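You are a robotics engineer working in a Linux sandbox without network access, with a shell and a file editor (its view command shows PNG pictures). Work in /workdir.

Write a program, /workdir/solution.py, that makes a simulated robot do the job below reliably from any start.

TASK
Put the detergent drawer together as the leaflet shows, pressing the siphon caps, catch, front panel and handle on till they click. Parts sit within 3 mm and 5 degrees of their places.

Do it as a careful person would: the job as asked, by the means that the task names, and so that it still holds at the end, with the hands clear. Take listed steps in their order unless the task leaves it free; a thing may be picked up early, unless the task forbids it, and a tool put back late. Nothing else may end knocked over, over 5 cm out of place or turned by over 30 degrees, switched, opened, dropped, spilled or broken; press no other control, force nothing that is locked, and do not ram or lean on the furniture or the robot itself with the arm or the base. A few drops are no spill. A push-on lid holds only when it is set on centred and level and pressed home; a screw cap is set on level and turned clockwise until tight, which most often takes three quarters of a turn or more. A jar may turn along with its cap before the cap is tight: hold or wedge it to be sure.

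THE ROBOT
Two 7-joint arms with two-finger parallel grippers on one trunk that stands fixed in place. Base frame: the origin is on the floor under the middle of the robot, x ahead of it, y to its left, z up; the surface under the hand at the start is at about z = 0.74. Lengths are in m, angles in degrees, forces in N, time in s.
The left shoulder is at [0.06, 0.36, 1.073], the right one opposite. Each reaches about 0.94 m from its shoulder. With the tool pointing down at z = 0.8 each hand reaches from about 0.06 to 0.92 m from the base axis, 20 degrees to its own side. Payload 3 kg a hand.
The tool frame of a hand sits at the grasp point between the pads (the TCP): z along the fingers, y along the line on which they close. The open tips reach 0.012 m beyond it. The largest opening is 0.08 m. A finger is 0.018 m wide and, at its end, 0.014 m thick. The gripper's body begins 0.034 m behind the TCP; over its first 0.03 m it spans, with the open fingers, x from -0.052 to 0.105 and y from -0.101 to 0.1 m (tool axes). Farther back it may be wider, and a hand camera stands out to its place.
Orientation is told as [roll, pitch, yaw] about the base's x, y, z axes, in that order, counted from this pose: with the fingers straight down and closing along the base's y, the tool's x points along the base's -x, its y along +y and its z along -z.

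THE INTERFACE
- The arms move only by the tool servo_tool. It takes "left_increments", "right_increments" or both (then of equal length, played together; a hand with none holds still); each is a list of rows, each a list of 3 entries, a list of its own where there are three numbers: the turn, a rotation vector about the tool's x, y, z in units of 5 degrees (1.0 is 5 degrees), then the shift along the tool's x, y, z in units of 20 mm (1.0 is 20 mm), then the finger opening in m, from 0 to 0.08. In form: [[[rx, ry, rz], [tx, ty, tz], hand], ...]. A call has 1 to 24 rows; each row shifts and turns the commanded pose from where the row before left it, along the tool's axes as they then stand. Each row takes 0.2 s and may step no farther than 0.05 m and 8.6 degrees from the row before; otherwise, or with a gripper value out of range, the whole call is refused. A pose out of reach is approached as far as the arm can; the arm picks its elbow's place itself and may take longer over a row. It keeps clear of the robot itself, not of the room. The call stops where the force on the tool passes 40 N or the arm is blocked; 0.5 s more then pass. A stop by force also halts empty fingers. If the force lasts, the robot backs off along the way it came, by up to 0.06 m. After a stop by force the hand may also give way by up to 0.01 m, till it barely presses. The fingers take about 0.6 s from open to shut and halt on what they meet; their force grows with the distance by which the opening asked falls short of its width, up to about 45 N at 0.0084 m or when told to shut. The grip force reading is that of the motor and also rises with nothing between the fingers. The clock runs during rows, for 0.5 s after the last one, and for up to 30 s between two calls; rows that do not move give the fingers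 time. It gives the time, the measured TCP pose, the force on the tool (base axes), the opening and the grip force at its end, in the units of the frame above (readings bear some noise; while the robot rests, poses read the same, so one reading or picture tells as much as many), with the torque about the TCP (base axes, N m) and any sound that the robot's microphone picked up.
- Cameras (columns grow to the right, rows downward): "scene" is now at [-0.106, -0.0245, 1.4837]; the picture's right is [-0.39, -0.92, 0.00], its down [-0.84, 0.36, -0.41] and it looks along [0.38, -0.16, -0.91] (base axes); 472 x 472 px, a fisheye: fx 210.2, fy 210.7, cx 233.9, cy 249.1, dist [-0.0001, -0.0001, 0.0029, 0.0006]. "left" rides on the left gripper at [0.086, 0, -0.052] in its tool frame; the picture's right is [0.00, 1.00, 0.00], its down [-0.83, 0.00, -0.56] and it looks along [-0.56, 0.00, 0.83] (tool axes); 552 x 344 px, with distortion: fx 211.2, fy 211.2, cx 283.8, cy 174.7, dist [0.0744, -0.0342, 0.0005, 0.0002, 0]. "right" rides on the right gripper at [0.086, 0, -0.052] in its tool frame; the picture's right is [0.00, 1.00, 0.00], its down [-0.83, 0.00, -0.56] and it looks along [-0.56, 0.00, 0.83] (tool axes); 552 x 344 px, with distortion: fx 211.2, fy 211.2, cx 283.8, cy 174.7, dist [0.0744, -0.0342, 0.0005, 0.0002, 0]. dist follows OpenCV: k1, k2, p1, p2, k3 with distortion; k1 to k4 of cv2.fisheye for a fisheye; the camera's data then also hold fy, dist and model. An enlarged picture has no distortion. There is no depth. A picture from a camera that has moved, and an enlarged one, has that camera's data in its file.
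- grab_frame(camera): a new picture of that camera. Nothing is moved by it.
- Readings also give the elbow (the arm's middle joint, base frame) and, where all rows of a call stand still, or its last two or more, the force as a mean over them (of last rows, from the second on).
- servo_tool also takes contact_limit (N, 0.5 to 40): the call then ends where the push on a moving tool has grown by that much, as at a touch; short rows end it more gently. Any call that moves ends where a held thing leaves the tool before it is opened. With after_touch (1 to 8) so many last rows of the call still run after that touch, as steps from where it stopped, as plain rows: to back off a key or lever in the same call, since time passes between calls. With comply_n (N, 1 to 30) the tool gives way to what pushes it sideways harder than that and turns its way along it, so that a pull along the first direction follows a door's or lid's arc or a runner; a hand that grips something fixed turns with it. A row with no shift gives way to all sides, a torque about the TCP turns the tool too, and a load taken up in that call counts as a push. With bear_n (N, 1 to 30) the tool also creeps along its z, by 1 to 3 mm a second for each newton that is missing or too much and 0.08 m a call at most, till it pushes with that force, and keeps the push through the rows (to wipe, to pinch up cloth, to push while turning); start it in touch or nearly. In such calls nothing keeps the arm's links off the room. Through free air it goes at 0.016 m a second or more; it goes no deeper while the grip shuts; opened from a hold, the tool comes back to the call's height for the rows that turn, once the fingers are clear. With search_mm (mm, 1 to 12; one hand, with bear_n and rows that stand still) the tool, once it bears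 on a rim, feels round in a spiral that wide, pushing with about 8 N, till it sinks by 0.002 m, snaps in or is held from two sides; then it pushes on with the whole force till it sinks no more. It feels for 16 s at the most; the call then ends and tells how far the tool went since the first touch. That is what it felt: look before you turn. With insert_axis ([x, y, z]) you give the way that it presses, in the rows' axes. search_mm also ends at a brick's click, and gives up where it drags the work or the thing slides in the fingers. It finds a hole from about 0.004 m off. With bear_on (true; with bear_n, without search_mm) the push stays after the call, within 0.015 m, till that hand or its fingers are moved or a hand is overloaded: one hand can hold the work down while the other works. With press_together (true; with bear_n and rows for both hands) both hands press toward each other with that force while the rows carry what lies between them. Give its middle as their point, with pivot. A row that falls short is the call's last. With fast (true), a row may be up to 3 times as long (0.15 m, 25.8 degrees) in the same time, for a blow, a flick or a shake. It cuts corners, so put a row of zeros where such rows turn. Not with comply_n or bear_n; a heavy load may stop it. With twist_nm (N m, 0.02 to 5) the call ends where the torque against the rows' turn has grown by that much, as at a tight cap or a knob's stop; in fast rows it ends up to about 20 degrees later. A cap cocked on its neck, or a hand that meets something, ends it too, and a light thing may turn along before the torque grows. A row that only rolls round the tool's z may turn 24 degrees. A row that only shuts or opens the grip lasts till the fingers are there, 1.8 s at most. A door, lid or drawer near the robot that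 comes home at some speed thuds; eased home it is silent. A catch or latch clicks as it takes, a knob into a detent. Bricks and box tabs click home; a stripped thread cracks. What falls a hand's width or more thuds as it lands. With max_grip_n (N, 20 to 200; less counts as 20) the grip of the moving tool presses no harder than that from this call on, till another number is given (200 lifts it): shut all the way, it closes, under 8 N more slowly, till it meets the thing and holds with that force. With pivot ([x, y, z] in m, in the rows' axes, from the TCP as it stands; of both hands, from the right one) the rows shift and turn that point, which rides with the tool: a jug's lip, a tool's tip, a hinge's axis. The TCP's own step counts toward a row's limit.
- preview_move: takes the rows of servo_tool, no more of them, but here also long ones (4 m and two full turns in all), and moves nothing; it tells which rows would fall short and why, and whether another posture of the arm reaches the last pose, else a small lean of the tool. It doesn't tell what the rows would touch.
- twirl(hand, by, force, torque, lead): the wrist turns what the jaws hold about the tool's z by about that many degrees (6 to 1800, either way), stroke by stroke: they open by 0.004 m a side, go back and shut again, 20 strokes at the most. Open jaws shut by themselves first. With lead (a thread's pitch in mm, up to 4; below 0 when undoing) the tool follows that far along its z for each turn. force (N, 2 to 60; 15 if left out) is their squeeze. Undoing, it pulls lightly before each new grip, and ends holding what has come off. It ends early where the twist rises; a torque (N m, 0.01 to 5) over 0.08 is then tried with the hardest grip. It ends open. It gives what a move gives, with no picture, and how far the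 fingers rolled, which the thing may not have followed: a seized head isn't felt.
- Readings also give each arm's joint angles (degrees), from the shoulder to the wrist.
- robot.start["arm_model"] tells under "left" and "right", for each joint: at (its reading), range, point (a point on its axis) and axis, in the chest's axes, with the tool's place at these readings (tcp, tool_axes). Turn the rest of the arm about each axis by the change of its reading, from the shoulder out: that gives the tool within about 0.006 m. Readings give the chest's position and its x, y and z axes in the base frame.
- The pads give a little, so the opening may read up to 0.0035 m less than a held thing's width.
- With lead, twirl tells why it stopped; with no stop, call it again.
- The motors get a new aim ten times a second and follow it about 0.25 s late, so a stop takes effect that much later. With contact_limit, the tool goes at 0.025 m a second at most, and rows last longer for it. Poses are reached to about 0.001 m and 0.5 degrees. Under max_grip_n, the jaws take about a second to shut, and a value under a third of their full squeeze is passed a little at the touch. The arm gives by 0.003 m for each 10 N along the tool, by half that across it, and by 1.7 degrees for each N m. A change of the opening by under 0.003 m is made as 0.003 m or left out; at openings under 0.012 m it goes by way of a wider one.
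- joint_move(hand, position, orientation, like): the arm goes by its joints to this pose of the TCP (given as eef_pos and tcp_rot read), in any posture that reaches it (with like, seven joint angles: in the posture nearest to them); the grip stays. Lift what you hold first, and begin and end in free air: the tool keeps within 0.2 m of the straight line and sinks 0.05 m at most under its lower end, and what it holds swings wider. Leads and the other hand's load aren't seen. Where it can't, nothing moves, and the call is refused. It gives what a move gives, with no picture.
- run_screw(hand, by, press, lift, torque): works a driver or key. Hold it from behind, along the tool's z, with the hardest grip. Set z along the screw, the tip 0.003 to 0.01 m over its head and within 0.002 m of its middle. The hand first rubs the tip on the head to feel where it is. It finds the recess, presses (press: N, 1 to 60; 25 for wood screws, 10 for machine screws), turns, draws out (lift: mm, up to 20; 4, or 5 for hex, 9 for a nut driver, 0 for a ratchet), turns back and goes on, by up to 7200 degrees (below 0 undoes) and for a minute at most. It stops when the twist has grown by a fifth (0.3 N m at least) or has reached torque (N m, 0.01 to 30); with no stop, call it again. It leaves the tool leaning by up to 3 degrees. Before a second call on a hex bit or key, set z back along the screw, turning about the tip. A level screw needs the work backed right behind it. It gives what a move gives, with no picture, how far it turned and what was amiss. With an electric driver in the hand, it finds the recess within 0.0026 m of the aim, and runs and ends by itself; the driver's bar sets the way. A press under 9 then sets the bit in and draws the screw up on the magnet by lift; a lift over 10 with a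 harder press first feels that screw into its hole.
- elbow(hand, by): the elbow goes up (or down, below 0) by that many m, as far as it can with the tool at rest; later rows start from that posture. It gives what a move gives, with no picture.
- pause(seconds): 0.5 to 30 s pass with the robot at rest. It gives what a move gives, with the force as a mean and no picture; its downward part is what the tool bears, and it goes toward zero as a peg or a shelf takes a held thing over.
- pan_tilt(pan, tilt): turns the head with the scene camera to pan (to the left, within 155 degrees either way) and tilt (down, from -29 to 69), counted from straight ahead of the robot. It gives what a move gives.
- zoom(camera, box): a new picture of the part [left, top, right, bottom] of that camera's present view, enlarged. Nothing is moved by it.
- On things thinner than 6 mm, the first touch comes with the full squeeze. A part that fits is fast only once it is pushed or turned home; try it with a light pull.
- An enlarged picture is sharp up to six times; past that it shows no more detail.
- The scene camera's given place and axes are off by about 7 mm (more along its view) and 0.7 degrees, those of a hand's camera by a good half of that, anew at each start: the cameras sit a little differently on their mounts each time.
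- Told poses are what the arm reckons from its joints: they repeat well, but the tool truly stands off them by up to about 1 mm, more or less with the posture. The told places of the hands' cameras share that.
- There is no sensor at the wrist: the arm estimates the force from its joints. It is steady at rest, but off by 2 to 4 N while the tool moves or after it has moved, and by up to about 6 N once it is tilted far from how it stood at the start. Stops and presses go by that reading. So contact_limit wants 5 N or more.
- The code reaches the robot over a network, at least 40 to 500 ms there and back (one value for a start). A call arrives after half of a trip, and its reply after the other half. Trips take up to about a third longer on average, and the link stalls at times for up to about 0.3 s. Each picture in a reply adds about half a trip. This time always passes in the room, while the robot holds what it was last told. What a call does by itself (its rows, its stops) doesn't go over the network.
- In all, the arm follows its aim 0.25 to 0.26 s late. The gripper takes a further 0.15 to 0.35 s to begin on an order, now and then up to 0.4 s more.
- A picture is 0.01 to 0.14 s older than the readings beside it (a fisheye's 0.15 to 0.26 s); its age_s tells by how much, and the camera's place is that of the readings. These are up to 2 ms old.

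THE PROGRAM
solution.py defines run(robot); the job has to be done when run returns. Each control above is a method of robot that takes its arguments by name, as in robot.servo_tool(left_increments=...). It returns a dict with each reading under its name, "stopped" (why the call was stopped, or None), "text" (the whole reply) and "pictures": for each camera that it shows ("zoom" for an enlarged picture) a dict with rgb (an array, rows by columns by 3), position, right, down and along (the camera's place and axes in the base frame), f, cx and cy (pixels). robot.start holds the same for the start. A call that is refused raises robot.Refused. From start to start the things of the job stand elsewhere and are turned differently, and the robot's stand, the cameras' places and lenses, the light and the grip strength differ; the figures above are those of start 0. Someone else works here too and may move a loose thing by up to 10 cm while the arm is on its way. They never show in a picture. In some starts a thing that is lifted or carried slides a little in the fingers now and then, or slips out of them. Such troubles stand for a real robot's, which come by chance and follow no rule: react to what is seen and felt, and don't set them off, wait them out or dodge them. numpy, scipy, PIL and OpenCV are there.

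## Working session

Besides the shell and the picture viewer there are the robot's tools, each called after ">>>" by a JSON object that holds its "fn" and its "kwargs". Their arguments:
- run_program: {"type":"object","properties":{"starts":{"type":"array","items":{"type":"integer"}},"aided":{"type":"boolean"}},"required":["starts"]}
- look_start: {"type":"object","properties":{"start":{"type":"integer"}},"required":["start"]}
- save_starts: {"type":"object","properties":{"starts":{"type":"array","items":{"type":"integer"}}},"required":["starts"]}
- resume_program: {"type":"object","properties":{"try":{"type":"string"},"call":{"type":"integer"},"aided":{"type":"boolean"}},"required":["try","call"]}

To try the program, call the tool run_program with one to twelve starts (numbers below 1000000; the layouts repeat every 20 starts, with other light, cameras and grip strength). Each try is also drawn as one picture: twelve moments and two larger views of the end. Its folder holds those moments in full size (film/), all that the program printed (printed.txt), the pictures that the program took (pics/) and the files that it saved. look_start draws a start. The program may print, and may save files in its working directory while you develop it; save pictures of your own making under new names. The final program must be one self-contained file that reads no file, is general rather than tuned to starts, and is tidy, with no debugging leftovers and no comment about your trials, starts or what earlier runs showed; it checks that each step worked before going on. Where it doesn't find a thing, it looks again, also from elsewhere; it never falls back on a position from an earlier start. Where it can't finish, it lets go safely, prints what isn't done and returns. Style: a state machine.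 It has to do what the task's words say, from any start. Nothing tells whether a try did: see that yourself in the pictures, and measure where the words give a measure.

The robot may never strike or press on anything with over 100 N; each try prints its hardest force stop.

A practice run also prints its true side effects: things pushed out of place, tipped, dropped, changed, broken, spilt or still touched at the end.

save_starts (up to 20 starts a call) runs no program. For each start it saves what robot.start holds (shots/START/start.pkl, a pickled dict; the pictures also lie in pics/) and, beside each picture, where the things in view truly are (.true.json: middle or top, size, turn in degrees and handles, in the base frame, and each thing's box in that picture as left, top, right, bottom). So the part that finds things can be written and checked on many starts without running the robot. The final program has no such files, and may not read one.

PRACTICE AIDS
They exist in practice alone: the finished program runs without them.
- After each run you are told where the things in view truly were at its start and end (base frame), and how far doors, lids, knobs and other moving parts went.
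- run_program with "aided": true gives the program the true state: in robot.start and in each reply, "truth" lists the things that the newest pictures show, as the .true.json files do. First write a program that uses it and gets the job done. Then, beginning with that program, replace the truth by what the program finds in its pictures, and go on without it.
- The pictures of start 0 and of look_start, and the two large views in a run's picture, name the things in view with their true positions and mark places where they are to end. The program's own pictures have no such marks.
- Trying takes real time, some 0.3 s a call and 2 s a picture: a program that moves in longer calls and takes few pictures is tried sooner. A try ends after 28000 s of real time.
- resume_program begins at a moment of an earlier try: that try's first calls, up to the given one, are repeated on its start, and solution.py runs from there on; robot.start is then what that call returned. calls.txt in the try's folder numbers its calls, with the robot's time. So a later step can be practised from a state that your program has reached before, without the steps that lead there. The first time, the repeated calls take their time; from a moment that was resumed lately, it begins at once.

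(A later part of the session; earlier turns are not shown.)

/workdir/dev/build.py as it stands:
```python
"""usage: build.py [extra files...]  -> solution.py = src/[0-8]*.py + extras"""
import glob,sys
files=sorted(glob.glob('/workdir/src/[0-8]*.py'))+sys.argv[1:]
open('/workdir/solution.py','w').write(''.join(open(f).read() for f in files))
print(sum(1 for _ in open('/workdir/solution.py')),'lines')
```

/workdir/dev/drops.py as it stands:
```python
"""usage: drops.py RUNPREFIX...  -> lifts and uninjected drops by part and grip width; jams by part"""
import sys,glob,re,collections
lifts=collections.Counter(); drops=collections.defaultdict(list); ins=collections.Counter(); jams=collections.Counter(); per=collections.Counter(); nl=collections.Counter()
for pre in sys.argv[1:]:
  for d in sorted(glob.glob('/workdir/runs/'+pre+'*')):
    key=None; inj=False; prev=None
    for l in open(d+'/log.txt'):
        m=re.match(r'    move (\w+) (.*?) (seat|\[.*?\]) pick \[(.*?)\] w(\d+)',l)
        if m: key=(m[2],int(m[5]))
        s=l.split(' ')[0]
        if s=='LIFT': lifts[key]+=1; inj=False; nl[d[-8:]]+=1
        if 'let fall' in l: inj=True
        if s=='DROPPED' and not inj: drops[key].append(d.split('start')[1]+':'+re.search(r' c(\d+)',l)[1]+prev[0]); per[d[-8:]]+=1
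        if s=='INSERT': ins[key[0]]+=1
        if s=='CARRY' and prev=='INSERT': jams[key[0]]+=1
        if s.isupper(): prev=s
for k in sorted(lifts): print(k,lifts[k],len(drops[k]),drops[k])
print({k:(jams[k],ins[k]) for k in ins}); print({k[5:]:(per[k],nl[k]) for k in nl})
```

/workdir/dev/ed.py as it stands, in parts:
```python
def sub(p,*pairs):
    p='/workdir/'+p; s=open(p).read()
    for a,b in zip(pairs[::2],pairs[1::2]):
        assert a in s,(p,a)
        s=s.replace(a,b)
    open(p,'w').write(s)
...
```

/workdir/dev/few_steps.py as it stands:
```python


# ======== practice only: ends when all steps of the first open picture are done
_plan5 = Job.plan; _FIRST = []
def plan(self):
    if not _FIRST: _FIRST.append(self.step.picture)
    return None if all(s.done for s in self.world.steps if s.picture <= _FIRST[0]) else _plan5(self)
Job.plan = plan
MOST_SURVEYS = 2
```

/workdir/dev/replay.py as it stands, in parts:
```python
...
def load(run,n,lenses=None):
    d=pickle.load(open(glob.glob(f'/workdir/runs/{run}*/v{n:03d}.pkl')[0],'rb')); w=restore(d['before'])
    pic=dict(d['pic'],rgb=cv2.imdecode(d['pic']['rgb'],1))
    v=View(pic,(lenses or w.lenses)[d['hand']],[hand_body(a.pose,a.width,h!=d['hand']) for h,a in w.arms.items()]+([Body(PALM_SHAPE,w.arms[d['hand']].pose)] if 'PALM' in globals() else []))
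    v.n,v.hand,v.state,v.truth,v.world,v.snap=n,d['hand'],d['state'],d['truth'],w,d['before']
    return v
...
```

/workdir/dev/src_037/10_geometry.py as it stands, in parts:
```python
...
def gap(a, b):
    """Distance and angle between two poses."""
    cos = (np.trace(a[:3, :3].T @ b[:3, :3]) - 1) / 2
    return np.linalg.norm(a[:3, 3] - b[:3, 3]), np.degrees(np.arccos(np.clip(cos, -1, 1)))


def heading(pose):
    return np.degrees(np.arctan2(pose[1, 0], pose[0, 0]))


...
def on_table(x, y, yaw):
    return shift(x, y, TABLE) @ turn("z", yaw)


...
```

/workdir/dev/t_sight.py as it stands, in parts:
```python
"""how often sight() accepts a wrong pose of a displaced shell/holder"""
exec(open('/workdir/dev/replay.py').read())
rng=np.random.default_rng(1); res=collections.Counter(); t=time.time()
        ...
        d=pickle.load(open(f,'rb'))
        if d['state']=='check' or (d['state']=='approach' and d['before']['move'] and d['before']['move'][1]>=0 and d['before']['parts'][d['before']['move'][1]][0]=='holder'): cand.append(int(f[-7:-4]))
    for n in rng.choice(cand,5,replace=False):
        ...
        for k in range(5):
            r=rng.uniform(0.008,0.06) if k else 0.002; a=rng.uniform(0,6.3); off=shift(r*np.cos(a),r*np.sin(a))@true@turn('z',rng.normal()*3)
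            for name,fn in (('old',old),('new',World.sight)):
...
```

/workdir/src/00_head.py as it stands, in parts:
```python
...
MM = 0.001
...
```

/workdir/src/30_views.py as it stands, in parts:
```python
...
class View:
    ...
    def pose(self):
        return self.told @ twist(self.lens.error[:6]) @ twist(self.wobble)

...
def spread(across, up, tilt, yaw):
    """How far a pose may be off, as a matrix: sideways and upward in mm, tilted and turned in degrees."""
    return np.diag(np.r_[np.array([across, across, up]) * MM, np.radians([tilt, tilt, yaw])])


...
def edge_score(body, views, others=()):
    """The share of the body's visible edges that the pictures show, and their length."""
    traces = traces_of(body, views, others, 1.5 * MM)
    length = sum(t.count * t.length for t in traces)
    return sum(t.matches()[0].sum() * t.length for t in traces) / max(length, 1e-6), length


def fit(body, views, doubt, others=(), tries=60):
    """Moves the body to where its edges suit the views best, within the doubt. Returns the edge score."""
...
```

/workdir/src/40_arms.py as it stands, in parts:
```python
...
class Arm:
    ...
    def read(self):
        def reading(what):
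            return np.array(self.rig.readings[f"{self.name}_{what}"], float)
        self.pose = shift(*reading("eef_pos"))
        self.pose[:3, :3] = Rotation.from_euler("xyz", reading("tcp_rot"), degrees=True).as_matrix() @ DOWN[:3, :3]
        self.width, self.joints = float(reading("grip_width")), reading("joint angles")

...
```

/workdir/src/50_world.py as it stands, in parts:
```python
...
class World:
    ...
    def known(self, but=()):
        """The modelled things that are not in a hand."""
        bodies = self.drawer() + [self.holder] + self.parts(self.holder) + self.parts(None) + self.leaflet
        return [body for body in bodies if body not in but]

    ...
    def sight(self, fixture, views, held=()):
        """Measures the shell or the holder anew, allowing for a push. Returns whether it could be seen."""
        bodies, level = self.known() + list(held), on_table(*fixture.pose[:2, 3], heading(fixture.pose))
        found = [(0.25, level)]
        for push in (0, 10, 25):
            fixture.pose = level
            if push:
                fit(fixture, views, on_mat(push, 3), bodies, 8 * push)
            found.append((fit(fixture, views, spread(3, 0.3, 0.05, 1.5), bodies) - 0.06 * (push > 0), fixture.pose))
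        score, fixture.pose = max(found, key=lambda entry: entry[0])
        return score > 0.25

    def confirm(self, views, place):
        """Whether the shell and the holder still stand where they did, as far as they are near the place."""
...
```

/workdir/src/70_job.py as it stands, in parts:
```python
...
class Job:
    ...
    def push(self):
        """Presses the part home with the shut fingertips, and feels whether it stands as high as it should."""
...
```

```bash
cd /workdir && cat > /tmp/e.py <<'EOF'
exec(open('/workdir/dev/ed.py').read())
sub('src/50_world.py','''        return score > 0.25

    def confirm''','''        return score > 0.25 and gap(level, fixture.pose)[0] < 0.02

    def confirm''','allowing for a push. Returns whether it could be seen.','allowing for a push. Returns whether it is about where it was.')
sub('dev/t_sight.py','r=rng.uniform(0.008,0.06)','r=rng.uniform(0.008,0.1)')
EOF
python3 /tmp/e.py; cat > dev/t_sight0.py <<'EOF'
"""sight() on logged views as they were: does the wide search ever spoil a good fit?"""
exec(open('/workdir/dev/replay.py').read())
def old(w,fixture,views,held=()):
    fixture.pose = level = on_table(*fixture.pose[:2, 3], heading(fixture.pose))
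    return fit(fixture, views, spread(3, 0.3, 0.05, 1.5), w.known() + list(held))
count=0
for folder in sorted(sum((glob.glob('/workdir/runs/%s*'%r) for r in sys.argv[1:]),[])):
    run=folder.split('/')[-1]; last=None
    for f in sorted(glob.glob(folder+'/v*.pkl')):
        d=pickle.load(open(f,'rb')); st=d['state']; m=d['before']['move']; first=st!=last; last=st
        if not first or st not in ('check','align','approach','slide'): continue
        v=load(run,int(f[-7:-4])); w=v.world; fx=w.shell
        if st=='approach' and m[1]>=0: fx=w.steps[m[1]].part.carrier
        if fx is None: continue
        held=[w.steps[m[1]].part] if st=='align' else []
        p=fx.pose.copy(); s=old(w,fx,[v],held); q=fx.pose.copy(); fx.pose=p; seen=w.sight(fx,[v],held); count+=1
        if gap(q,fx.pose)[0]>1.5*MM or seen!=(s>0.25): print(run,v.n,st,'old %.2f moved %.1f'%(s,gap(p,q)[0]*1e3),'new',seen,'%.2f moved %.1f'%(edge_score(fx,[v],w.known()+held)[0],gap(p,fx.pose)[0]*1e3),flush=True)
print(count)
EOF
(timeout 560 python3 dev/t_sight.py | tail -22 > /tmp/a.txt &) ; timeout 560 python3 dev/t_sight0.py 038 036; cat /tmp/a.txt
```

```text
483
038_start263 52 approach 0.50 of 0.75
038_start263 9 approach 0.47 of 0.73
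038_start264 53 check 0.42 of 0.58
038_start265 22 check 0.30 of 0.51
038_start266 59 check 0.48 of 0.52
('approach', 'new', False, 'right') 18
('approach', 'new', True, 'WRONG') 5
('approach', 'new', True, 'right') 10
('approach', 'new', True, 'unseen') 57
('approach', 'old', False, 'right') 18
('approach', 'old', True, 'WRONG') 24
('approach', 'old', True, 'right') 3
('approach', 'old', True, 'unseen') 45
('check', 'new', False, 'right') 22
('check', 'new', True, 'WRONG') 6
('check', 'new', True, 'right') 12
('check', 'new', True, 'unseen') 70
('check', 'old', False, 'right') 22
('check', 'old', True, 'WRONG') 9
('check', 'old', True, 'right') 4
('check', 'old', True, 'unseen') 75
164.319908618927
```

```bash
cd /workdir; python3 dev/build.py dev/log.py dev/resume.py dev/few_steps.py
```

```text
2677 lines
```

>>> {"fn": "resume_program", "kwargs": {"try": "runs/038_start268", "call": 73}}

```text
start 268: the program ran to its end; ended at 524 s after 166 calls; force stops 1, the hardest at 40 N; side effects: none; picture: runs/041_start268/film.png
truly, at the start (base frame, m): drawer shell middle [0.683, -0.242, 0.765], turned -9.0 degrees; long divider middle [0.617, 0.163, 0.781], turned -16.0 degrees; short divider middle [0.549, 0.123, 0.781], turned -106.0 degrees; liquid flap middle [0.58, 0.234, 0.781], turned -106.0 degrees; softener insert middle [0.509, -0.084, 0.77], turned 16.0 degrees; siphon cap middle [0.543, -0.237, 0.749], turned -166.0 degrees; siphon cap middle [0.492, -0.248, 0.756], turned -117.0 degrees; stop catch middle [0.465, -0.408, 0.748], turned -13.0 degrees; front panel middle [0.674, 0.147, 0.788], turned -106.0 degrees; pull handle middle [0.631, -0.45, 0.754], turned 98.0 degrees; slotted holder middle [0.617, 0.163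, 0.757], turned -106.0 degrees
truly, at the end (base frame, m): drawer shell middle [0.683, -0.242, 0.765], turned -9.0 degrees; long divider middle [0.696, -0.24, 0.775], turned -9.0 degrees; short divider middle [0.729, -0.245, 0.775], turned 171.0 degrees; liquid flap middle [0.65, -0.233, 0.775], turned -9.0 degrees; softener insert middle [0.509, -0.084, 0.77], turned 16.0 degrees; siphon cap middle [0.543, -0.237, 0.749], turned -166.0 degrees; siphon cap middle [0.492, -0.248, 0.756], turned -117.0 degrees; stop catch middle [0.465, -0.408, 0.748], turned -13.0 degrees; front panel middle [0.674, 0.147, 0.788], turned -106.0 degrees; pull handle middle [0.631, -0.45, 0.754], turned 98.0 degrees; leaflet middle [0.936, -0.099, 0.873], turned -91.0 degrees; slotted holder middle [0.617, 0.163, 0.757], turned -106.0 degrees
solution.py:2675: UserWarning: Gimbal lock detected. Setting third angle to zero since it is not possible to uniquely determine all angles.
  return None if all(s.done for s in self.world.steps if s.picture <= _FIRST[0]) else _plan5(self)
```

```bash
cd /workdir && grep -v "    fit" runs/041_start268/log.txt | cut -c1-250
```

```text
SEARCH short divider c73 t151 v0
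    find short divider [1, 2, 3, 4] [ 697. -181.  760.] ('[625.7 -183.3 745.5 | 90.0 -0.0 84.4]', array([ 657., -186.,  746.]), 'tilt 90') truth []
    ! in shell
    cpu 14
PLAN short divider c85 t176 v4
    move right flap [550.0 -554.5 740.8 | 30.0 0.0 -0.0] pick [650.1 -232.6 798.2 | -180.0 -0.0 -9.3] w3 cost 5.9 early 0
    cpu 72
APPROACH short divider c85 t176 v4
GRASP short divider c89 t211 v5
    c91 r servo {'contact_limit': 8} z57.9 F [0.3 1.4 1.3] w9.9 
    shut w3.0
LIFT short divider c92 t217 v5
CARRY flap c93 t219 v5
SET_DOWN flap c96 t229 v5
    c99 r servo {'contact_limit': 6} z47.7 F [-1.7  2.5  5.9] w3.0 
PLAN flap c101 t236 v6
    move right short divider [626.2 -198.7 745.4 | 90.0 0.0 84.4] pick [658.9 -179.6 759.2 | 180.0 0.0 180.0] w0 cost 0.0 early 0
DRAG flap c101 t236 v6
    c104 r servo {'contact_limit': 6} z18.4 F [1.4 1.5 2.3] w0.0 stopped in row 15 : 
    c105 r servo {'bear_n': 6} z18.3 F [0.3 2.5 3.4] w0.0 
SEARCH flap c106 t252 v6
    find short divider [7, 8, 9, 10] [ 657. -202.  760.] ('[628.8 -196.3 745.5 | 90.0 -0.0 84.1]', array([ 660., -199.,  746.]), 'tilt 90') truth []
    ! in shell
    cpu 13
PLAN flap c117 t273 v10
    move right short divider [610.0 1.0 741.5 | 90.0 0.0 0.0] pick [637.8 -197.2 755.8 | -180.0 0.0 -5.9] w62 cost 2.2 early 0
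APPROACH flap c117 t273 v10
GRASP flap c122 t304 v11
    home 3 [0.3 -0.3 0.4 | -0.1 0.3 -0.2]
    c126 r servo {'contact_limit': 8} z15.7 F [-1.4  1.9  2.1] w73.6 
    shut w61.2
LIFT flap c127 t311 v11
CARRY flap c128 t313 v11
SET_DOWN flap c130 t320 v11
    home 3 [-0.3 -0.4 -0.1 | -0.2 0.1 0.3]
    c135 r servo {'contact_limit': 6} z12.0 F [-2.2  1.4  2.2] w61.2 
    c136 r servo {} z11.4 F [-0.7  1.  -1.3] w74.3 stopped in row 1 : the force on the tool passed its limit at 40 N ; the commanded pose is now the measured one
PLAN flap c137 t328 v12
    move right flap [498.0 -23.8 958.2 | 55.6 -10.8 -173.6] pick [583.5 -561.5 751.8 | -180.0 0.0 -180.0] w45 cost 1.9 early 0
    then [467.8 -14.4 985.3 | -145.6 10.8 6.4] [532.2 14.4 974.7 | -123.0 -15.0 -180.0] take [-34.5 0.0 41.5 | 180.0 -7.5 -0.0] give [33.5 10.3 22.5 | -90.0 0.0 180.0] early 26
APPROACH flap c137 t328 v12
GRASP flap c140 t335 v13
    c142 r servo {'contact_limit': 8} z11.9 F [0.2 1.9 0.5] w57.0 
    shut w43.7
LIFT flap c143 t342 v13
CARRY flap c144 t343 v13
    c147 r servo {} z134.5 F [-1.6  1.2  1.2] w4.4 stopped in row 6 : the held thing left the tool; the commanded pose is now the measured one heard: thud
DROPPED flap c148 t348 v13
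SEARCH flap c149 t349 v13
    find flap [14, 15, 16, 17] [ 541. -528.  760.] ('[553.9 -512.1 741.5 | 90.0 0.0 4.0]', array([ 556., -543.,  741.]), 'tilt 90') truth []
    ! level
    cpu 10
PLAN flap c161 t374 v17
    move right flap [498.0 -23.8 958.1 | 55.6 -10.8 -173.6] pick [588.9 -532.2 751.8 | 180.0 -0.0 -176.0] w45 cost 1.9 early 0
    then [467.8 -14.4 985.3 | -145.6 10.8 6.4] [532.2 14.4 974.7 | -123.0 -15.0 -180.0] take [-34.5 0.0 41.5 | 180.0 -7.5 -0.0] give [33.5 10.3 22.5 | -90.0 0.0 180.0] early 26
APPROACH flap c161 t374 v17
GRASP flap c164 t389 v18
    c166 r servo {'contact_limit': 8} z12.0 F [0.7 1.4 1.5] w57.0 
    shut w43.7
LIFT flap c167 t395 v18
CARRY flap c168 t397 v18
HAND_OVER flap c173 t407 v18
    c180 l servo {'contact_limit': 8} z235.0 F [ 0.7 -3.2 -0.7] w15.0 
    shut w3.0
LIFT flap c186 t429 v20
CARRY flap c187 t431 v20
ALIGN flap c190 t440 v20
    in hand [1.2 -0.6 -2.6 | 0.5 0.1 -0.1] shell [684.4 -238.6 740.2 | -0.0 -0.0 -9.4]
INSERT flap c194 t445 v23
    home 2 [0.2 0.7 -0.4 | -0.1 -0.1 0.0]
    c197 l servo {'contact_limit': 8} z67.5 F [-1.4 -0.9  0.4] w2.5 
    part at [0.5 -0.9 24.5 | -0.1 0.1 -0.0]
LET_GO flap c197 t451 v23
CHECK flap c199 t454 v23
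PLAN short divider c201 t456 v24
    move left short divider [500.0 18.8 953.9 | 45.0 0.0 0.0] pick [610.0 -8.0 751.8 | -180.0 -0.0 90.0] w62 cost 1.6 early 0
    then [500.0 19.7 967.6 | -180.0 45.0 90.0] [500.0 -19.7 992.4 | 135.0 0.0 180.0] take [-0.0 0.0 54.5 | 180.0 0.0 180.0] give [0.0 10.3 9.0 | 90.0 90.0 0.0] early 0
APPROACH short divider c201 t456 v24
GRASP short divider c205 t465 v25
    c208 l servo {'contact_limit': 8} z12.1 F [0.3 1.  4.8] w73.8 
    shut w61.2
LIFT short divider c209 t472 v25
CARRY short divider c210 t473 v25
HAND_OVER short divider c212 t480 v25
    home 3 [-0.2 -0.2 -0.1 | 0.1 0.0 -0.3]
    c220 r servo {'contact_limit': 8} z253.0 F [-2.3 -0.4  0.5] w15.0 
    shut w3.0
LIFT short divider c224 t498 v27
CARRY short divider c225 t499 v27
ALIGN short divider c227 t504 v27
    in hand [2.1 0.0 -0.1 | 0.0 -0.7 0.0] shell [683.1 -237.8 740.0 | 0.0 0.0 -9.2]
INSERT short divider c231 t510 v30
    home 2 [0.3 0.4 0.6 | 0.0 -0.2 0.3]
    c234 r servo {'contact_limit': 8} z69.6 F [0.1 1.  0.1] w3.0 
    c235 r servo {'contact_limit': 8} z59.5 F [-1.6  1.7  1.2] w3.0 stopped in row 6 : 
    part at [-0.2 0.5 1.1 | -0.0 -0.2 -0.2]
PRESS short divider c235 t519 v30
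    part at [-0.2 0.5 1.1 | -0.0 -0.2 -0.2]
LET_GO short divider c235 t519 v30
CHECK short divider c237 t522 v30
END t524 calls 239 views 31 cpu 126 real 582
```

```bash
cd /workdir; cp -r src dev/src_042; python3 dev/build.py dev/log.py
```

```text
2632 lines
```

>>> {"fn": "run_program", "kwargs": {"starts": [270,272,273,274,275,276,277,278,279,280,281,282]}}

```text
start 270: the program ran to its end; ended at 540 s after 255 calls; force stops 0; side effects: none; picture: runs/042_start270/film.png
truly, at the start (base frame, m): drawer shell middle [0.69, -0.063, 0.765], turned -124.0 degrees; long divider middle [0.615, 0.232, 0.781], turned 20.0 degrees; short divider middle [0.583, 0.16, 0.781], turned -70.0 degrees; liquid flap middle [0.544, 0.268, 0.781], turned -70.0 degrees; softener insert middle [0.731, -0.25, 0.77], turned 84.0 degrees; siphon cap middle [0.617, -0.268, 0.749], turned 70.0 degrees; siphon cap middle [0.547, -0.308, 0.756], turned -121.0 degrees; stop catch middle [0.662, -0.382, 0.755], turned -63.0 degrees; front panel middle [0.67, 0.252, 0.788], turned -70.0 degrees; pull handle middle [0.714, -0.418, 0.754], turned -88.0 degrees; slotted holder middle [0.615, 0.232, 0.757], turned -70.0 degrees
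truly, at the end (base frame, m): drawer shell middle [0.697, -0.064, 0.765], turned -123.0 degrees; long divider middle [0.693, -0.076, 0.775], turned 57.0 degrees; short divider middle [0.675, -0.105, 0.775], turned 57.0 degrees; liquid flap middle [0.718, -0.038, 0.775], turned 57.0 degrees; softener insert middle [0.63, -0.074, 0.774], turned -123.0 degrees; siphon cap middle [0.63, -0.075, 0.764], turned -154.0 degrees; siphon cap middle [0.734, -0.143, 0.764], turned -154.0 degrees; stop catch middle [0.81, -0.097, 0.79], turned -123.0 degrees; front panel middle [0.601, -0.002, 0.78], turned -123.0 degrees; pull handle middle [0.592, 0.004, 0.804], turned -123.0 degrees; slotted holder middle [0.609, 0.23, 0.757], turned -69.0 degrees
The drawer is put together.

start 272: the program ran to its end; ended at 634 s after 305 calls; force stops 0; side effects: none; picture: runs/042_start272/film.png
truly, at the start (base frame, m): drawer shell middle [0.567, -0.011, 0.765], turned 106.0 degrees; long divider middle [0.651, 0.261, 0.781], turned 15.0 degrees; short divider middle [0.612, 0.192, 0.781], turned -75.0 degrees; liquid flap middle [0.583, 0.303, 0.781], turned -75.0 degrees; softener insert middle [0.652, -0.202, 0.77], turned 43.0 degrees; siphon cap middle [0.423, -0.172, 0.749], turned 149.0 degrees; siphon cap middle [0.553, -0.237, 0.749], turned -130.0 degrees; stop catch middle [0.444, -0.226, 0.755], turned -56.0 degrees; front panel middle [0.707, 0.276, 0.788], turned -75.0 degrees; pull handle middle [0.757, -0.379, 0.754], turned -114.0 degrees; slotted holder middle [0.651, 0.261, 0.757], turned -75.0 degrees
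truly, at the end (base frame, m): drawer shell middle [0.57, -0.015, 0.765], turned 107.0 degrees; long divider middle [0.563, -0.004, 0.775], turned 107.0 degrees; short divider middle [0.554, 0.027, 0.775], turned -72.0 degrees; liquid flap middle [0.577, -0.048, 0.775], turned -73.0 degrees; softener insert middle [0.605, 0.043, 0.774], turned -73.0 degrees; siphon cap middle [0.486, 0.006, 0.764], turned 129.0 degrees; stop catch middle [0.474, -0.082, 0.79], turned -72.0 degrees; front panel middle [0.679, 0.02, 0.78], turned 108.0 degrees; pull handle middle [0.69, 0.023, 0.804], turned 108.0 degrees; slotted holder middle [0.649, 0.261, 0.757], turned -75.0 degrees
The drawer is put together.

start 273: the program ran to its end; ended at 520 s after 255 calls; force stops 0; side effects: none; picture: runs/042_start273/film.png
truly, at the start (base frame, m): drawer shell middle [0.551, -0.048, 0.765], turned -171.0 degrees; long divider middle [0.463, 0.227, 0.781], turned 0.0 degrees; short divider middle [0.408, 0.169, 0.781], turned -90.0 degrees; liquid flap middle [0.409, 0.284, 0.781], turned -90.0 degrees; softener insert middle [0.373, -0.064, 0.77], turned 177.0 degrees; siphon cap middle [0.575, -0.211, 0.756], turned -114.0 degrees; siphon cap middle [0.533, -0.331, 0.756], turned -66.0 degrees; stop catch middle [0.4, -0.32, 0.748], turned 28.0 degrees; front panel middle [0.522, 0.226, 0.788], turned -90.0 degrees; pull handle middle [0.602, -0.319, 0.754], turned -73.0 degrees; slotted holder middle [0.463, 0.227, 0.757], turned -90.0 degrees; leaflet middle [0.88, 0.057, 0.873], turned -93.0 degrees
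truly, at the end (base frame, m): drawer shell middle [0.55, -0.047, 0.765], turned -171.0 degrees; long divider middle [0.538, -0.052, 0.775], turned 9.0 degrees; short divider middle [0.506, -0.058, 0.775], turned 9.0 degrees; liquid flap middle [0.583, -0.045, 0.775], turned 9.0 degrees; softener insert middle [0.496, -0.005, 0.774], turned -171.0 degrees; siphon cap middle [0.517, -0.127, 0.764], turned -45.0 degrees; siphon cap middle [0.497, -0.005, 0.764], turned 116.0 degrees; stop catch middle [0.603, -0.152, 0.79], turned 10.0 degrees; front panel middle [0.531, 0.066, 0.78], turned -171.0 degrees; pull handle middle [0.529, 0.077, 0.804], turned -170.0 degrees; slotted holder middle [0.463, 0.227, 0.757], turned -90.0 degrees
The drawer is put together.

start 274: the program ran to its end; ended at 608 s after 300 calls; force stops 0; side effects: none; picture: runs/042_start274/film.png
truly, at the start (base frame, m): drawer shell middle [0.83, -0.089, 0.765], turned -6.0 degrees; long divider middle [0.668, 0.301, 0.781], turned 19.0 degrees; short divider middle [0.635, 0.229, 0.781], turned -71.0 degrees; liquid flap middle [0.597, 0.337, 0.781], turned -71.0 degrees; softener insert middle [0.655, -0.439, 0.77], turned 99.0 degrees; siphon cap middle [0.613, 0.011, 0.749], turned -128.0 degrees; siphon cap middle [0.607, -0.156, 0.756], turned -122.0 degrees; stop catch middle [0.574, -0.322, 0.755], turned -99.0 degrees; front panel middle [0.723, 0.32, 0.788], turned -71.0 degrees; pull handle middle [0.728, -0.309, 0.754], turned -146.0 degrees; slotted holder middle [0.668, 0.301, 0.757], turned -71.0 degrees
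truly, at the end (base frame, m): drawer shell middle [0.733, 0.032, 0.765], turned -6.0 degrees; long divider middle [0.745, 0.034, 0.775], turned -6.0 degrees; short divider middle [0.779, 0.03, 0.775], turned -6.0 degrees; liquid flap middle [0.7, 0.039, 0.775], turned -6.0 degrees; softener insert middle [0.773, -0.024, 0.774], turned 174.0 degrees; siphon cap middle [0.786, 0.1, 0.764], turned -40.0 degrees; stop catch middle [0.711, 0.147, 0.79], turned 174.0 degrees; front panel middle [0.72, -0.082, 0.78], turned -6.0 degrees; pull handle middle [0.719, -0.093, 0.804], turned -6.0 degrees; slotted holder middle [0.666, 0.3, 0.757], turned -71.0 degrees
The drawer is put together.

start 275: the program ran to its end; ended at 576 s after 295 calls; force stops 0; side effects: none; picture: runs/042_start275/film.png
truly, at the start (base frame, m): drawer shell middle [0.542, 0.057, 0.765], turned -89.0 degrees; long divider middle [0.519, 0.352, 0.781], turned -4.0 degrees; short divider middle [0.461, 0.298, 0.781], turned -94.0 degrees; liquid flap middle [0.469, 0.413, 0.781], turned -94.0 degrees; softener insert middle [0.633, -0.179, 0.77], turned 95.0 degrees; siphon cap middle [0.48, -0.078, 0.756], turned -51.0 degrees; siphon cap middle [0.569, -0.087, 0.756], turned -84.0 degrees; stop catch middle [0.46, -0.169, 0.755], turned -96.0 degrees; front panel middle [0.578, 0.348, 0.788], turned -94.0 degrees; pull handle middle [0.735, -0.155, 0.754], turned -77.0 degrees; slotted holder middle [0.519, 0.352, 0.757], turned -94.0 degrees
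truly, at the end (base frame, m): drawer shell middle [0.545, 0.056, 0.765], turned -90.0 degrees; long divider middle [0.549, 0.044, 0.775], turned 90.0 degrees; short divider middle [0.549, 0.011, 0.775], turned 90.0 degrees; liquid flap middle [0.549, 0.089, 0.775], turned 90.0 degrees; softener insert middle [0.495, 0.011, 0.774], turned -90.0 degrees; siphon cap middle [0.495, 0.011, 0.764], turned -165.0 degrees; siphon cap middle [0.619, 0.011, 0.764], turned 30.0 degrees; stop catch middle [0.657, 0.091, 0.79], turned -90.0 degrees; front panel middle [0.431, 0.056, 0.78], turned -90.0 degrees; pull handle middle [0.42, 0.056, 0.804], turned -90.0 degrees; slotted holder middle [0.521, 0.352, 0.757], turned -93.0 degrees
The drawer is put together.

start 276: the program ran to its end; ended at 1411 s after 564 calls; force stops 0; side effects: none; picture: runs/042_start276/film.png
truly, at the start (base frame, m): drawer shell middle [0.68, 0.023, 0.765], turned 93.0 degrees; long divider middle [0.622, 0.258, 0.781], turned 2.0 degrees; short divider middle [0.569, 0.199, 0.781], turned -88.0 degrees; liquid flap middle [0.564, 0.314, 0.781], turned -88.0 degrees; softener insert middle [0.785, -0.157, 0.77], turned 172.0 degrees; siphon cap middle [0.644, -0.203, 0.749], turned -94.0 degrees; siphon cap middle [0.603, -0.208, 0.756], turned -69.0 degrees; stop catch middle [0.702, -0.231, 0.755], turned -82.0 degrees; front panel middle [0.68, 0.261, 0.788], turned -88.0 degrees; pull handle middle [0.788, -0.31, 0.754], turned 122.0 degrees; slotted holder middle [0.622, 0.258, 0.757], turned -88.0 degrees
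truly, at the end (base frame, m): drawer shell middle [0.679, 0.036, 0.765], turned 99.0 degrees; long divider middle [0.674, 0.048, 0.775], turned -81.0 degrees; short divider middle [0.669, 0.081, 0.775], turned -81.0 degrees; liquid flap middle [0.681, 0.003, 0.775], turned -81.0 degrees; softener insert middle [0.722, 0.088, 0.774], turned 99.0 degrees; siphon cap middle [0.722, 0.089, 0.764], turned 30.0 degrees; siphon cap middle [0.6, 0.07, 0.764], turned -179.0 degrees; stop catch middle [0.574, -0.015, 0.79], turned 99.0 degrees; front panel middle [0.792, 0.054, 0.78], turned 99.0 degrees; pull handle middle [0.803, 0.056, 0.804], turned 99.0 degrees; slotted holder middle [0.622, 0.258, 0.757], turned -88.0 degrees
solution.py:2092: UserWarning: Gimbal lock detected. Setting third angle to zero since it is not possible to uniquely determine all angles.
  state = state()
The drawer is put together.

start 277: the program ran to its end; ended at 546 s after 279 calls; force stops 0; side effects: none; picture: runs/042_start277/film.png
truly, at the start (base frame, m): drawer shell middle [0.66, -0.031, 0.765], turned 4.0 degrees; long divider middle [0.641, 0.281, 0.781], turned -3.0 degrees; short divider middle [0.582, 0.227, 0.781], turned -93.0 degrees; liquid flap middle [0.589, 0.342, 0.781], turned -93.0 degrees; softener insert middle [0.86, 0.019, 0.77], turned -172.0 degrees; siphon cap middle [0.651, -0.179, 0.756], turned -94.0 degrees; siphon cap middle [0.506, -0.227, 0.756], turned -90.0 degrees; stop catch middle [0.661, -0.235, 0.755], turned -98.0 degrees; front panel middle [0.699, 0.278, 0.788], turned -93.0 degrees; pull handle middle [0.754, -0.261, 0.754], turned 177.0 degrees; slotted holder middle [0.641, 0.281, 0.757], turned -93.0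 degrees
truly, at the end (base frame, m): drawer shell middle [0.602, 0.03, 0.765], turned 5.0 degrees; long divider middle [0.614, 0.035, 0.775], turned 5.0 degrees; short divider middle [0.647, 0.037, 0.775], turned 5.0 degrees; liquid flap middle [0.569, 0.03, 0.775], turned 5.0 degrees; softener insert middle [0.652, -0.016, 0.774], turned 5.0 degrees; siphon cap middle [0.641, 0.107, 0.764], turned 176.0 degrees; stop catch middle [0.557, 0.138, 0.79], turned -175.0 degrees; front panel middle [0.613, -0.084, 0.78], turned 5.0 degrees; pull handle middle [0.614, -0.095, 0.804], turned 5.0 degrees; slotted holder middle [0.639, 0.281, 0.757], turned -93.0 degrees
The drawer is put together.

start 278: the program ran to its end; ended at 665 s after 309 calls; force stops 0; side effects: none; picture: runs/042_start278/film.png
truly, at the start (base frame, m): drawer shell middle [0.733, 0.023, 0.765], turned -88.0 degrees; long divider middle [0.735, 0.272, 0.781], turned 23.0 degrees; short divider middle [0.707, 0.197, 0.781], turned -67.0 degrees; liquid flap middle [0.661, 0.303, 0.781], turned -67.0 degrees; softener insert middle [0.863, -0.122, 0.77], turned 78.0 degrees; siphon cap middle [0.757, -0.101, 0.749], turned 53.0 degrees; siphon cap middle [0.575, -0.213, 0.756], turned -98.0 degrees; stop catch middle [0.746, -0.175, 0.755], turned -56.0 degrees; front panel middle [0.788, 0.295, 0.788], turned -67.0 degrees; pull handle middle [0.902, -0.293, 0.754], turned -133.0 degrees; slotted holder middle [0.735, 0.272, 0.757], turned -67.0 degrees
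truly, at the end (base frame, m): drawer shell middle [0.677, 0.026, 0.765], turned -88.0 degrees; long divider middle [0.682, 0.014, 0.775], turned 92.0 degrees; short divider middle [0.683, -0.02, 0.775], turned -88.0 degrees; liquid flap middle [0.68, 0.059, 0.775], turned -88.0 degrees; softener insert middle [0.628, -0.021, 0.774], turned -88.0 degrees; siphon cap middle [0.752, -0.016, 0.764], turned 124.0 degrees; stop catch middle [0.788, 0.065, 0.79], turned 92.0 degrees; front panel middle [0.563, 0.022, 0.78], turned -88.0 degrees; pull handle middle [0.552, 0.021, 0.804], turned -88.0 degrees
The drawer is put together.

start 279: the program ran to its end; ended at 514 s after 266 calls; force stops 0; side effects: none; picture: runs/042_start279/film.png
truly, at the start (base frame, m): drawer shell middle [0.557, -0.01, 0.765], turned 2.0 degrees; long divider middle [0.674, 0.263, 0.781], turned -12.0 degrees; short divider middle [0.608, 0.218, 0.781], turned -102.0 degrees; liquid flap middle [0.633, 0.331, 0.781], turned -102.0 degrees; softener insert middle [0.76, -0.195, 0.77], turned -50.0 degrees; siphon cap middle [0.589, -0.21, 0.749], turned 106.0 degrees; siphon cap middle [0.539, -0.165, 0.756], turned -96.0 degrees; stop catch middle [0.68, -0.284, 0.755], turned -119.0 degrees; front panel middle [0.731, 0.25, 0.788], turned -102.0 degrees; pull handle middle [0.619, -0.407, 0.754], turned -103.0 degrees; slotted holder middle [0.674, 0.263, 0.757], turned -102.0 degrees
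truly, at the end (base frame, m): drawer shell middle [0.558, -0.01, 0.765], turned 2.0 degrees; long divider middle [0.571, -0.006, 0.775], turned 2.0 degrees; short divider middle [0.604, -0.005, 0.775], turned 2.0 degrees; liquid flap middle [0.525, -0.008, 0.775], turned 3.0 degrees; softener insert middle [0.607, -0.059, 0.774], turned 2.0 degrees; siphon cap middle [0.6, 0.065, 0.764], turned 142.0 degrees; stop catch middle [0.519, 0.1, 0.79], turned -177.0 degrees; front panel middle [0.563, -0.124, 0.78], turned 2.0 degrees; pull handle middle [0.564, -0.135, 0.804], turned 3.0 degrees
The drawer is put together.

start 280: the program ran to its end; ended at 513 s after 268 calls; force stops 0; side effects: none; picture: runs/042_start280/film.png
truly, at the start (base frame, m): drawer shell middle [0.64, -0.073, 0.765], turned -86.0 degrees; long divider middle [0.522, 0.232, 0.781], turned 15.0 degrees; short divider middle [0.483, 0.162, 0.781], turned -75.0 degrees; liquid flap middle [0.454, 0.274, 0.781], turned -75.0 degrees; softener insert middle [0.727, -0.229, 0.77], turned -70.0 degrees; siphon cap middle [0.471, -0.191, 0.749], turned 49.0 degrees; siphon cap middle [0.521, -0.213, 0.756], turned -60.0 degrees; stop catch middle [0.429, -0.325, 0.755], turned -90.0 degrees; front panel middle [0.578, 0.246, 0.788], turned -75.0 degrees; pull handle middle [0.78, -0.409, 0.754], turned -4.0 degrees; slotted holder middle [0.522, 0.232, 0.757], turned -75.0 degrees
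truly, at the end (base frame, m): drawer shell middle [0.64, -0.074, 0.765], turned -85.0 degrees; long divider middle [0.645, -0.086, 0.775], turned 95.0 degrees; short divider middle [0.648, -0.119, 0.775], turned -85.0 degrees; liquid flap middle [0.641, -0.041, 0.775], turned -86.0 degrees; softener insert middle [0.594, -0.123, 0.774], turned -85.0 degrees; siphon cap middle [0.717, -0.113, 0.764], turned -56.0 degrees; stop catch middle [0.749, -0.03, 0.79], turned -85.0 degrees; front panel middle [0.526, -0.083, 0.78], turned -85.0 degrees; pull handle middle [0.515, -0.084, 0.804], turned -85.0 degrees; slotted holder middle [0.521, 0.231, 0.757], turned -76.0 degrees
The drawer is put together.

start 281: the program ran to its end; ended at 463 s after 242 calls; force stops 0; side effects: none; picture: runs/042_start281/film.png
truly, at the start (base frame, m): drawer shell middle [0.546, -0.047, 0.765], turned -92.0 degrees; long divider middle [0.578, 0.221, 0.781], turned -15.0 degrees; short divider middle [0.51, 0.18, 0.781], turned -105.0 degrees; liquid flap middle [0.541, 0.291, 0.781], turned -105.0 degrees; softener insert middle [0.587, -0.227, 0.77], turned -108.0 degrees; siphon cap middle [0.542, -0.309, 0.756], turned -77.0 degrees; siphon cap middle [0.477, -0.235, 0.756], turned -81.0 degrees; stop catch middle [0.499, -0.39, 0.755], turned -56.0 degrees; front panel middle [0.635, 0.205, 0.788], turned -105.0 degrees; pull handle middle [0.593, -0.348, 0.754], turned -85.0 degrees; slotted holder middle [0.578, 0.221, 0.757], turned -105.0 degrees; leaflet middle [0.869, -0.066, 0.873], turned -89.0 degrees
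truly, at the end (base frame, m): drawer shell middle [0.552, -0.047, 0.765], turned -92.0 degrees; long divider middle [0.556, -0.059, 0.775], turned 88.0 degrees; short divider middle [0.555, -0.093, 0.775], turned -92.0 degrees; liquid flap middle [0.557, -0.014, 0.775], turned -92.0 degrees; softener insert middle [0.501, -0.091, 0.774], turned 88.0 degrees; siphon cap middle [0.624, -0.095, 0.764], turned -47.0 degrees; stop catch middle [0.665, -0.016, 0.79], turned 88.0 degrees; front panel middle [0.438, -0.043, 0.78], turned -92.0 degrees; pull handle middle [0.427, -0.043, 0.804], turned -92.0 degrees; slotted holder middle [0.581, 0.22, 0.757], turned -106.0 degrees
The drawer is put together.

start 282: the program ran to its end; ended at 616 s after 311 calls; force stops 0; side effects: none; picture: runs/042_start282/film.png
truly, at the start (base frame, m): drawer shell middle [0.622, 0.011, 0.765], turned 82.0 degrees; long divider middle [0.666, 0.309, 0.781], turned -16.0 degrees; short divider middle [0.597, 0.269, 0.781], turned -106.0 degrees; liquid flap middle [0.629, 0.379, 0.781], turned -106.0 degrees; softener insert middle [0.47, 0.193, 0.77], turned 139.0 degrees; siphon cap middle [0.61, -0.146, 0.749], turned -52.0 degrees; siphon cap middle [0.422, -0.192, 0.756], turned -94.0 degrees; stop catch middle [0.565, -0.268, 0.748], turned -4.0 degrees; front panel middle [0.722, 0.292, 0.788], turned -106.0 degrees; pull handle middle [0.671, -0.28, 0.754], turned -62.0 degrees; slotted holder middle [0.666, 0.309, 0.757], turned -106.0 degrees
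truly, at the end (base frame, m): drawer shell middle [0.626, 0.014, 0.765], turned 83.0 degrees; long divider middle [0.624, 0.026, 0.775], turned -98.0 degrees; short divider middle [0.629, 0.059, 0.775], turned 83.0 degrees; liquid flap middle [0.618, -0.019, 0.775], turned -98.0 degrees; softener insert middle [0.682, 0.053, 0.774], turned 83.0 degrees; siphon cap middle [0.559, 0.069, 0.764], turned -71.0 degrees; stop catch middle [0.51, -0.006, 0.79], turned 83.0 degrees; front panel middle [0.739, -0.001, 0.78], turned 82.0 degrees; pull handle middle [0.75, -0.002, 0.804], turned 82.0 degrees; slotted holder middle [0.666, 0.309, 0.757], turned -106.0 degrees
The drawer is put together.
```

```bash
cd /workdir; python3 dev/summ.py 042 | cut -c1-700; python3 dev/drops.py 042 | cut -c1-250
```

```text
042_start270 END t540 calls 255 views 53 cpu 33 real 926 
    | long c0: SURVEY(c0) Lok | flap c40:Lok | short c61:Lok | cap c83:Rokp<R>DRok | insert c152:Rok | catch c176:Rok | panel c198:Lok | handle c228:Rok | None c252:p FIN(c252) 
042_start272 END t634 calls 305 views 59 cpu 42 real 1058 
    | long c0: SURVEY(c0) Lok | flap c40:Lok | short c62:Lok | cap c81:p<L>Dp<L>DLokp<R>Dp<L>DLok | insert c201:Rok | catch c224:Rok | panel c247:Lok | handle c280:Rok | None c302:p FIN(c302) 
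042_start273 END t520 calls 255 views 53 cpu 36 real 918 
    | long c0: SURVEY(c0) Lok | flap c39:Lok | short c60:Lok | cap c81:RokRok | insert c132:Lok | catch c156:p<R>DRok | panel c195:Lok | handle c227:Rok | None c252:p FIN(c252) 
042_start274 END t608 calls 300 views 59 cpu 38 real 1038 
    | long c0: SURVEY(c0) p<R>ag SLIDE(c28) Lok | flap c53:Lok | short c73:Lok | cap c97:p<L>aLokp<R>Dp<R>DRok | insert c189:Rok | catch c212:p<R>aRok | panel c240:Lok | handle c276:Rok | None c296:p FIN(c296) 
042_start275 END t576 calls 295 views 64 cpu 40 real 1026 
    | long c0: SURVEY(c0) Lok | flap c39:Lok | short c61:p<L>aglc[J]AIPok | cap c88:p<R>ap<R>ap<R>DRokRok | insert c166:Rok | catch c192:p<R>aglcAIcAIcAIcAIP*ok | panel c235:Lok | handle c267:Rok | None c292:p FIN(c292) 
042_start276 END t1411 calls 564 views 112 cpu 168 real 1885 
    | long c0: SURVEY(c0) p<L>aglc DROPPED(c28)  SEARCH(c29) [in shell]p<L>aglcHlcAIPok | flap c77:Lok | short c101:Lok | cap c123:Rokp<R>Dp<R>DLok | insert c213:p<R>aglcAIcAIcAIPok | catch c254:p<R>ap<R>aglc[thud] DROPPED(c267)  SEARCH(c268) [level]p<R>DRok | panel c315:p<L>agl DROPPED(c324)  SEARCH(c325) [askew]p<L>aglcAIoUp SEARCH(c367) [level]p<L> DRAG(c379)  SEARCH(c385) [level]p<L>Dp<L>aglc DROPPED(c422)  SEARCH(c423) [askew]p<L>Dp<L>aglc[thud] DROPPED(c460)  SEARCH(c461) [J][level]p<R>aglcHlcAIP*ok | handle c520:p<R>DLok | None c562:p FIN(c562) 
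042_start277 END t546 calls 279 views 57 cpu 37 real 950 
    | long c0: SURVEY(c0) Lok | flap c38:Lok | short c59:Lok | cap c78:RokRok | insert c128:p<R>ag SLIDE(c134) p<L>ag[missed w2.7]p<L>DRok | catch c192:Rok | panel c215:Lok | handle c250:Rok | None c276:p FIN(c276) 
042_start278 END t665 calls 309 views 62 cpu 128 real 1144 
    | long c0: SURVEY(c0) Lok | flap c39:Lok | short c59:Lok | cap c83:p<L>ag SLIDE(c91) Rokp<R>DRok | insert c164:p<R>aglcAIcAIPok | catch c197:p<R>DLok | panel c238:Lok | handle c267:p<R>DRok | None c306:p FIN(c306) 
042_start279 END t514 calls 266 views 53 cpu 35 real 896 
    | long c0: SURVEY(c0) Lok | flap c42:Lok | short c63:Lok | cap c82:Rokp<R>DRok | insert c155:Rok | catch c175:Rok | panel c199:Lok | handle c239:Rok | None c263:p FIN(c263) 
042_start280 END t513 calls 268 views 54 cpu 36 real 877 
    | long c0: SURVEY(c0) Lok | flap c42:Lok | short c64:Lok | cap c85:Rokp<L>DRok | insert c162:Rok | catch c186:Rok | panel c208:Lok | handle c241:p<R>aRok | None c266:p FIN(c266) 
042_start281 END t463 calls 242 views 51 cpu 33 real 874 
    | long c0: SURVEY(c0) Lok | flap c42:Lok | short c65:Lok | cap c89:RokRok | insert c138:Rok | catch c160:Rok | panel c184:Lok | handle c217:Rok | None c239:p FIN(c239) 
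042_start282 END t616 calls 311 views 61 cpu 42 real 1083 
    | long c0: SURVEY(c0) Lok | flap c39:Lok | short c63:Lok | cap c89:p<R>a[J]glcAIP*okp<R>Dp<R>DRok | insert c171:Lok | catch c195:p<R>ap<R>DRok | panel c247:Lok | handle c285:Rok | None c309:p FIN(c309) 
('cap', 16) 1 0 []
('cap', 21) 37 0 []
('cap', 33) 1 0 []
('catch', 16) 14 1 ['276:267C']
('catch', 28) 3 0 []
('flap', 3) 12 0 []
('handle', 29) 14 0 []
('insert', 4) 12 0 []
('insert', 64) 1 0 []
('long divider', 3) 12 1 ['276:28C']
('long divider', 45) 2 0 []
('panel', 7) 13 1 ['276:324L']
('panel', 53) 4 2 ['276:422C', '276:460C']
('panel', 56) 2 0 []
('short divider', 3) 12 0 []
{'long divider': (0, 12), 'flap': (0, 12), 'short divider': (0, 12), 'cap': (0, 24), 'insert': (3, 15), 'catch': (3, 15), 'panel': (0, 13), 'handle': (0, 12)}
{'270': (0, 10), '272': (0, 13), '273': (0, 10), '274': (0, 11), '275': (0, 10), '276': (5, 23), '277': (0, 10), '278': (0, 12), '279': (0, 10), '280': (0, 10), '281': (0, 9), '282': (0, 12)}
```

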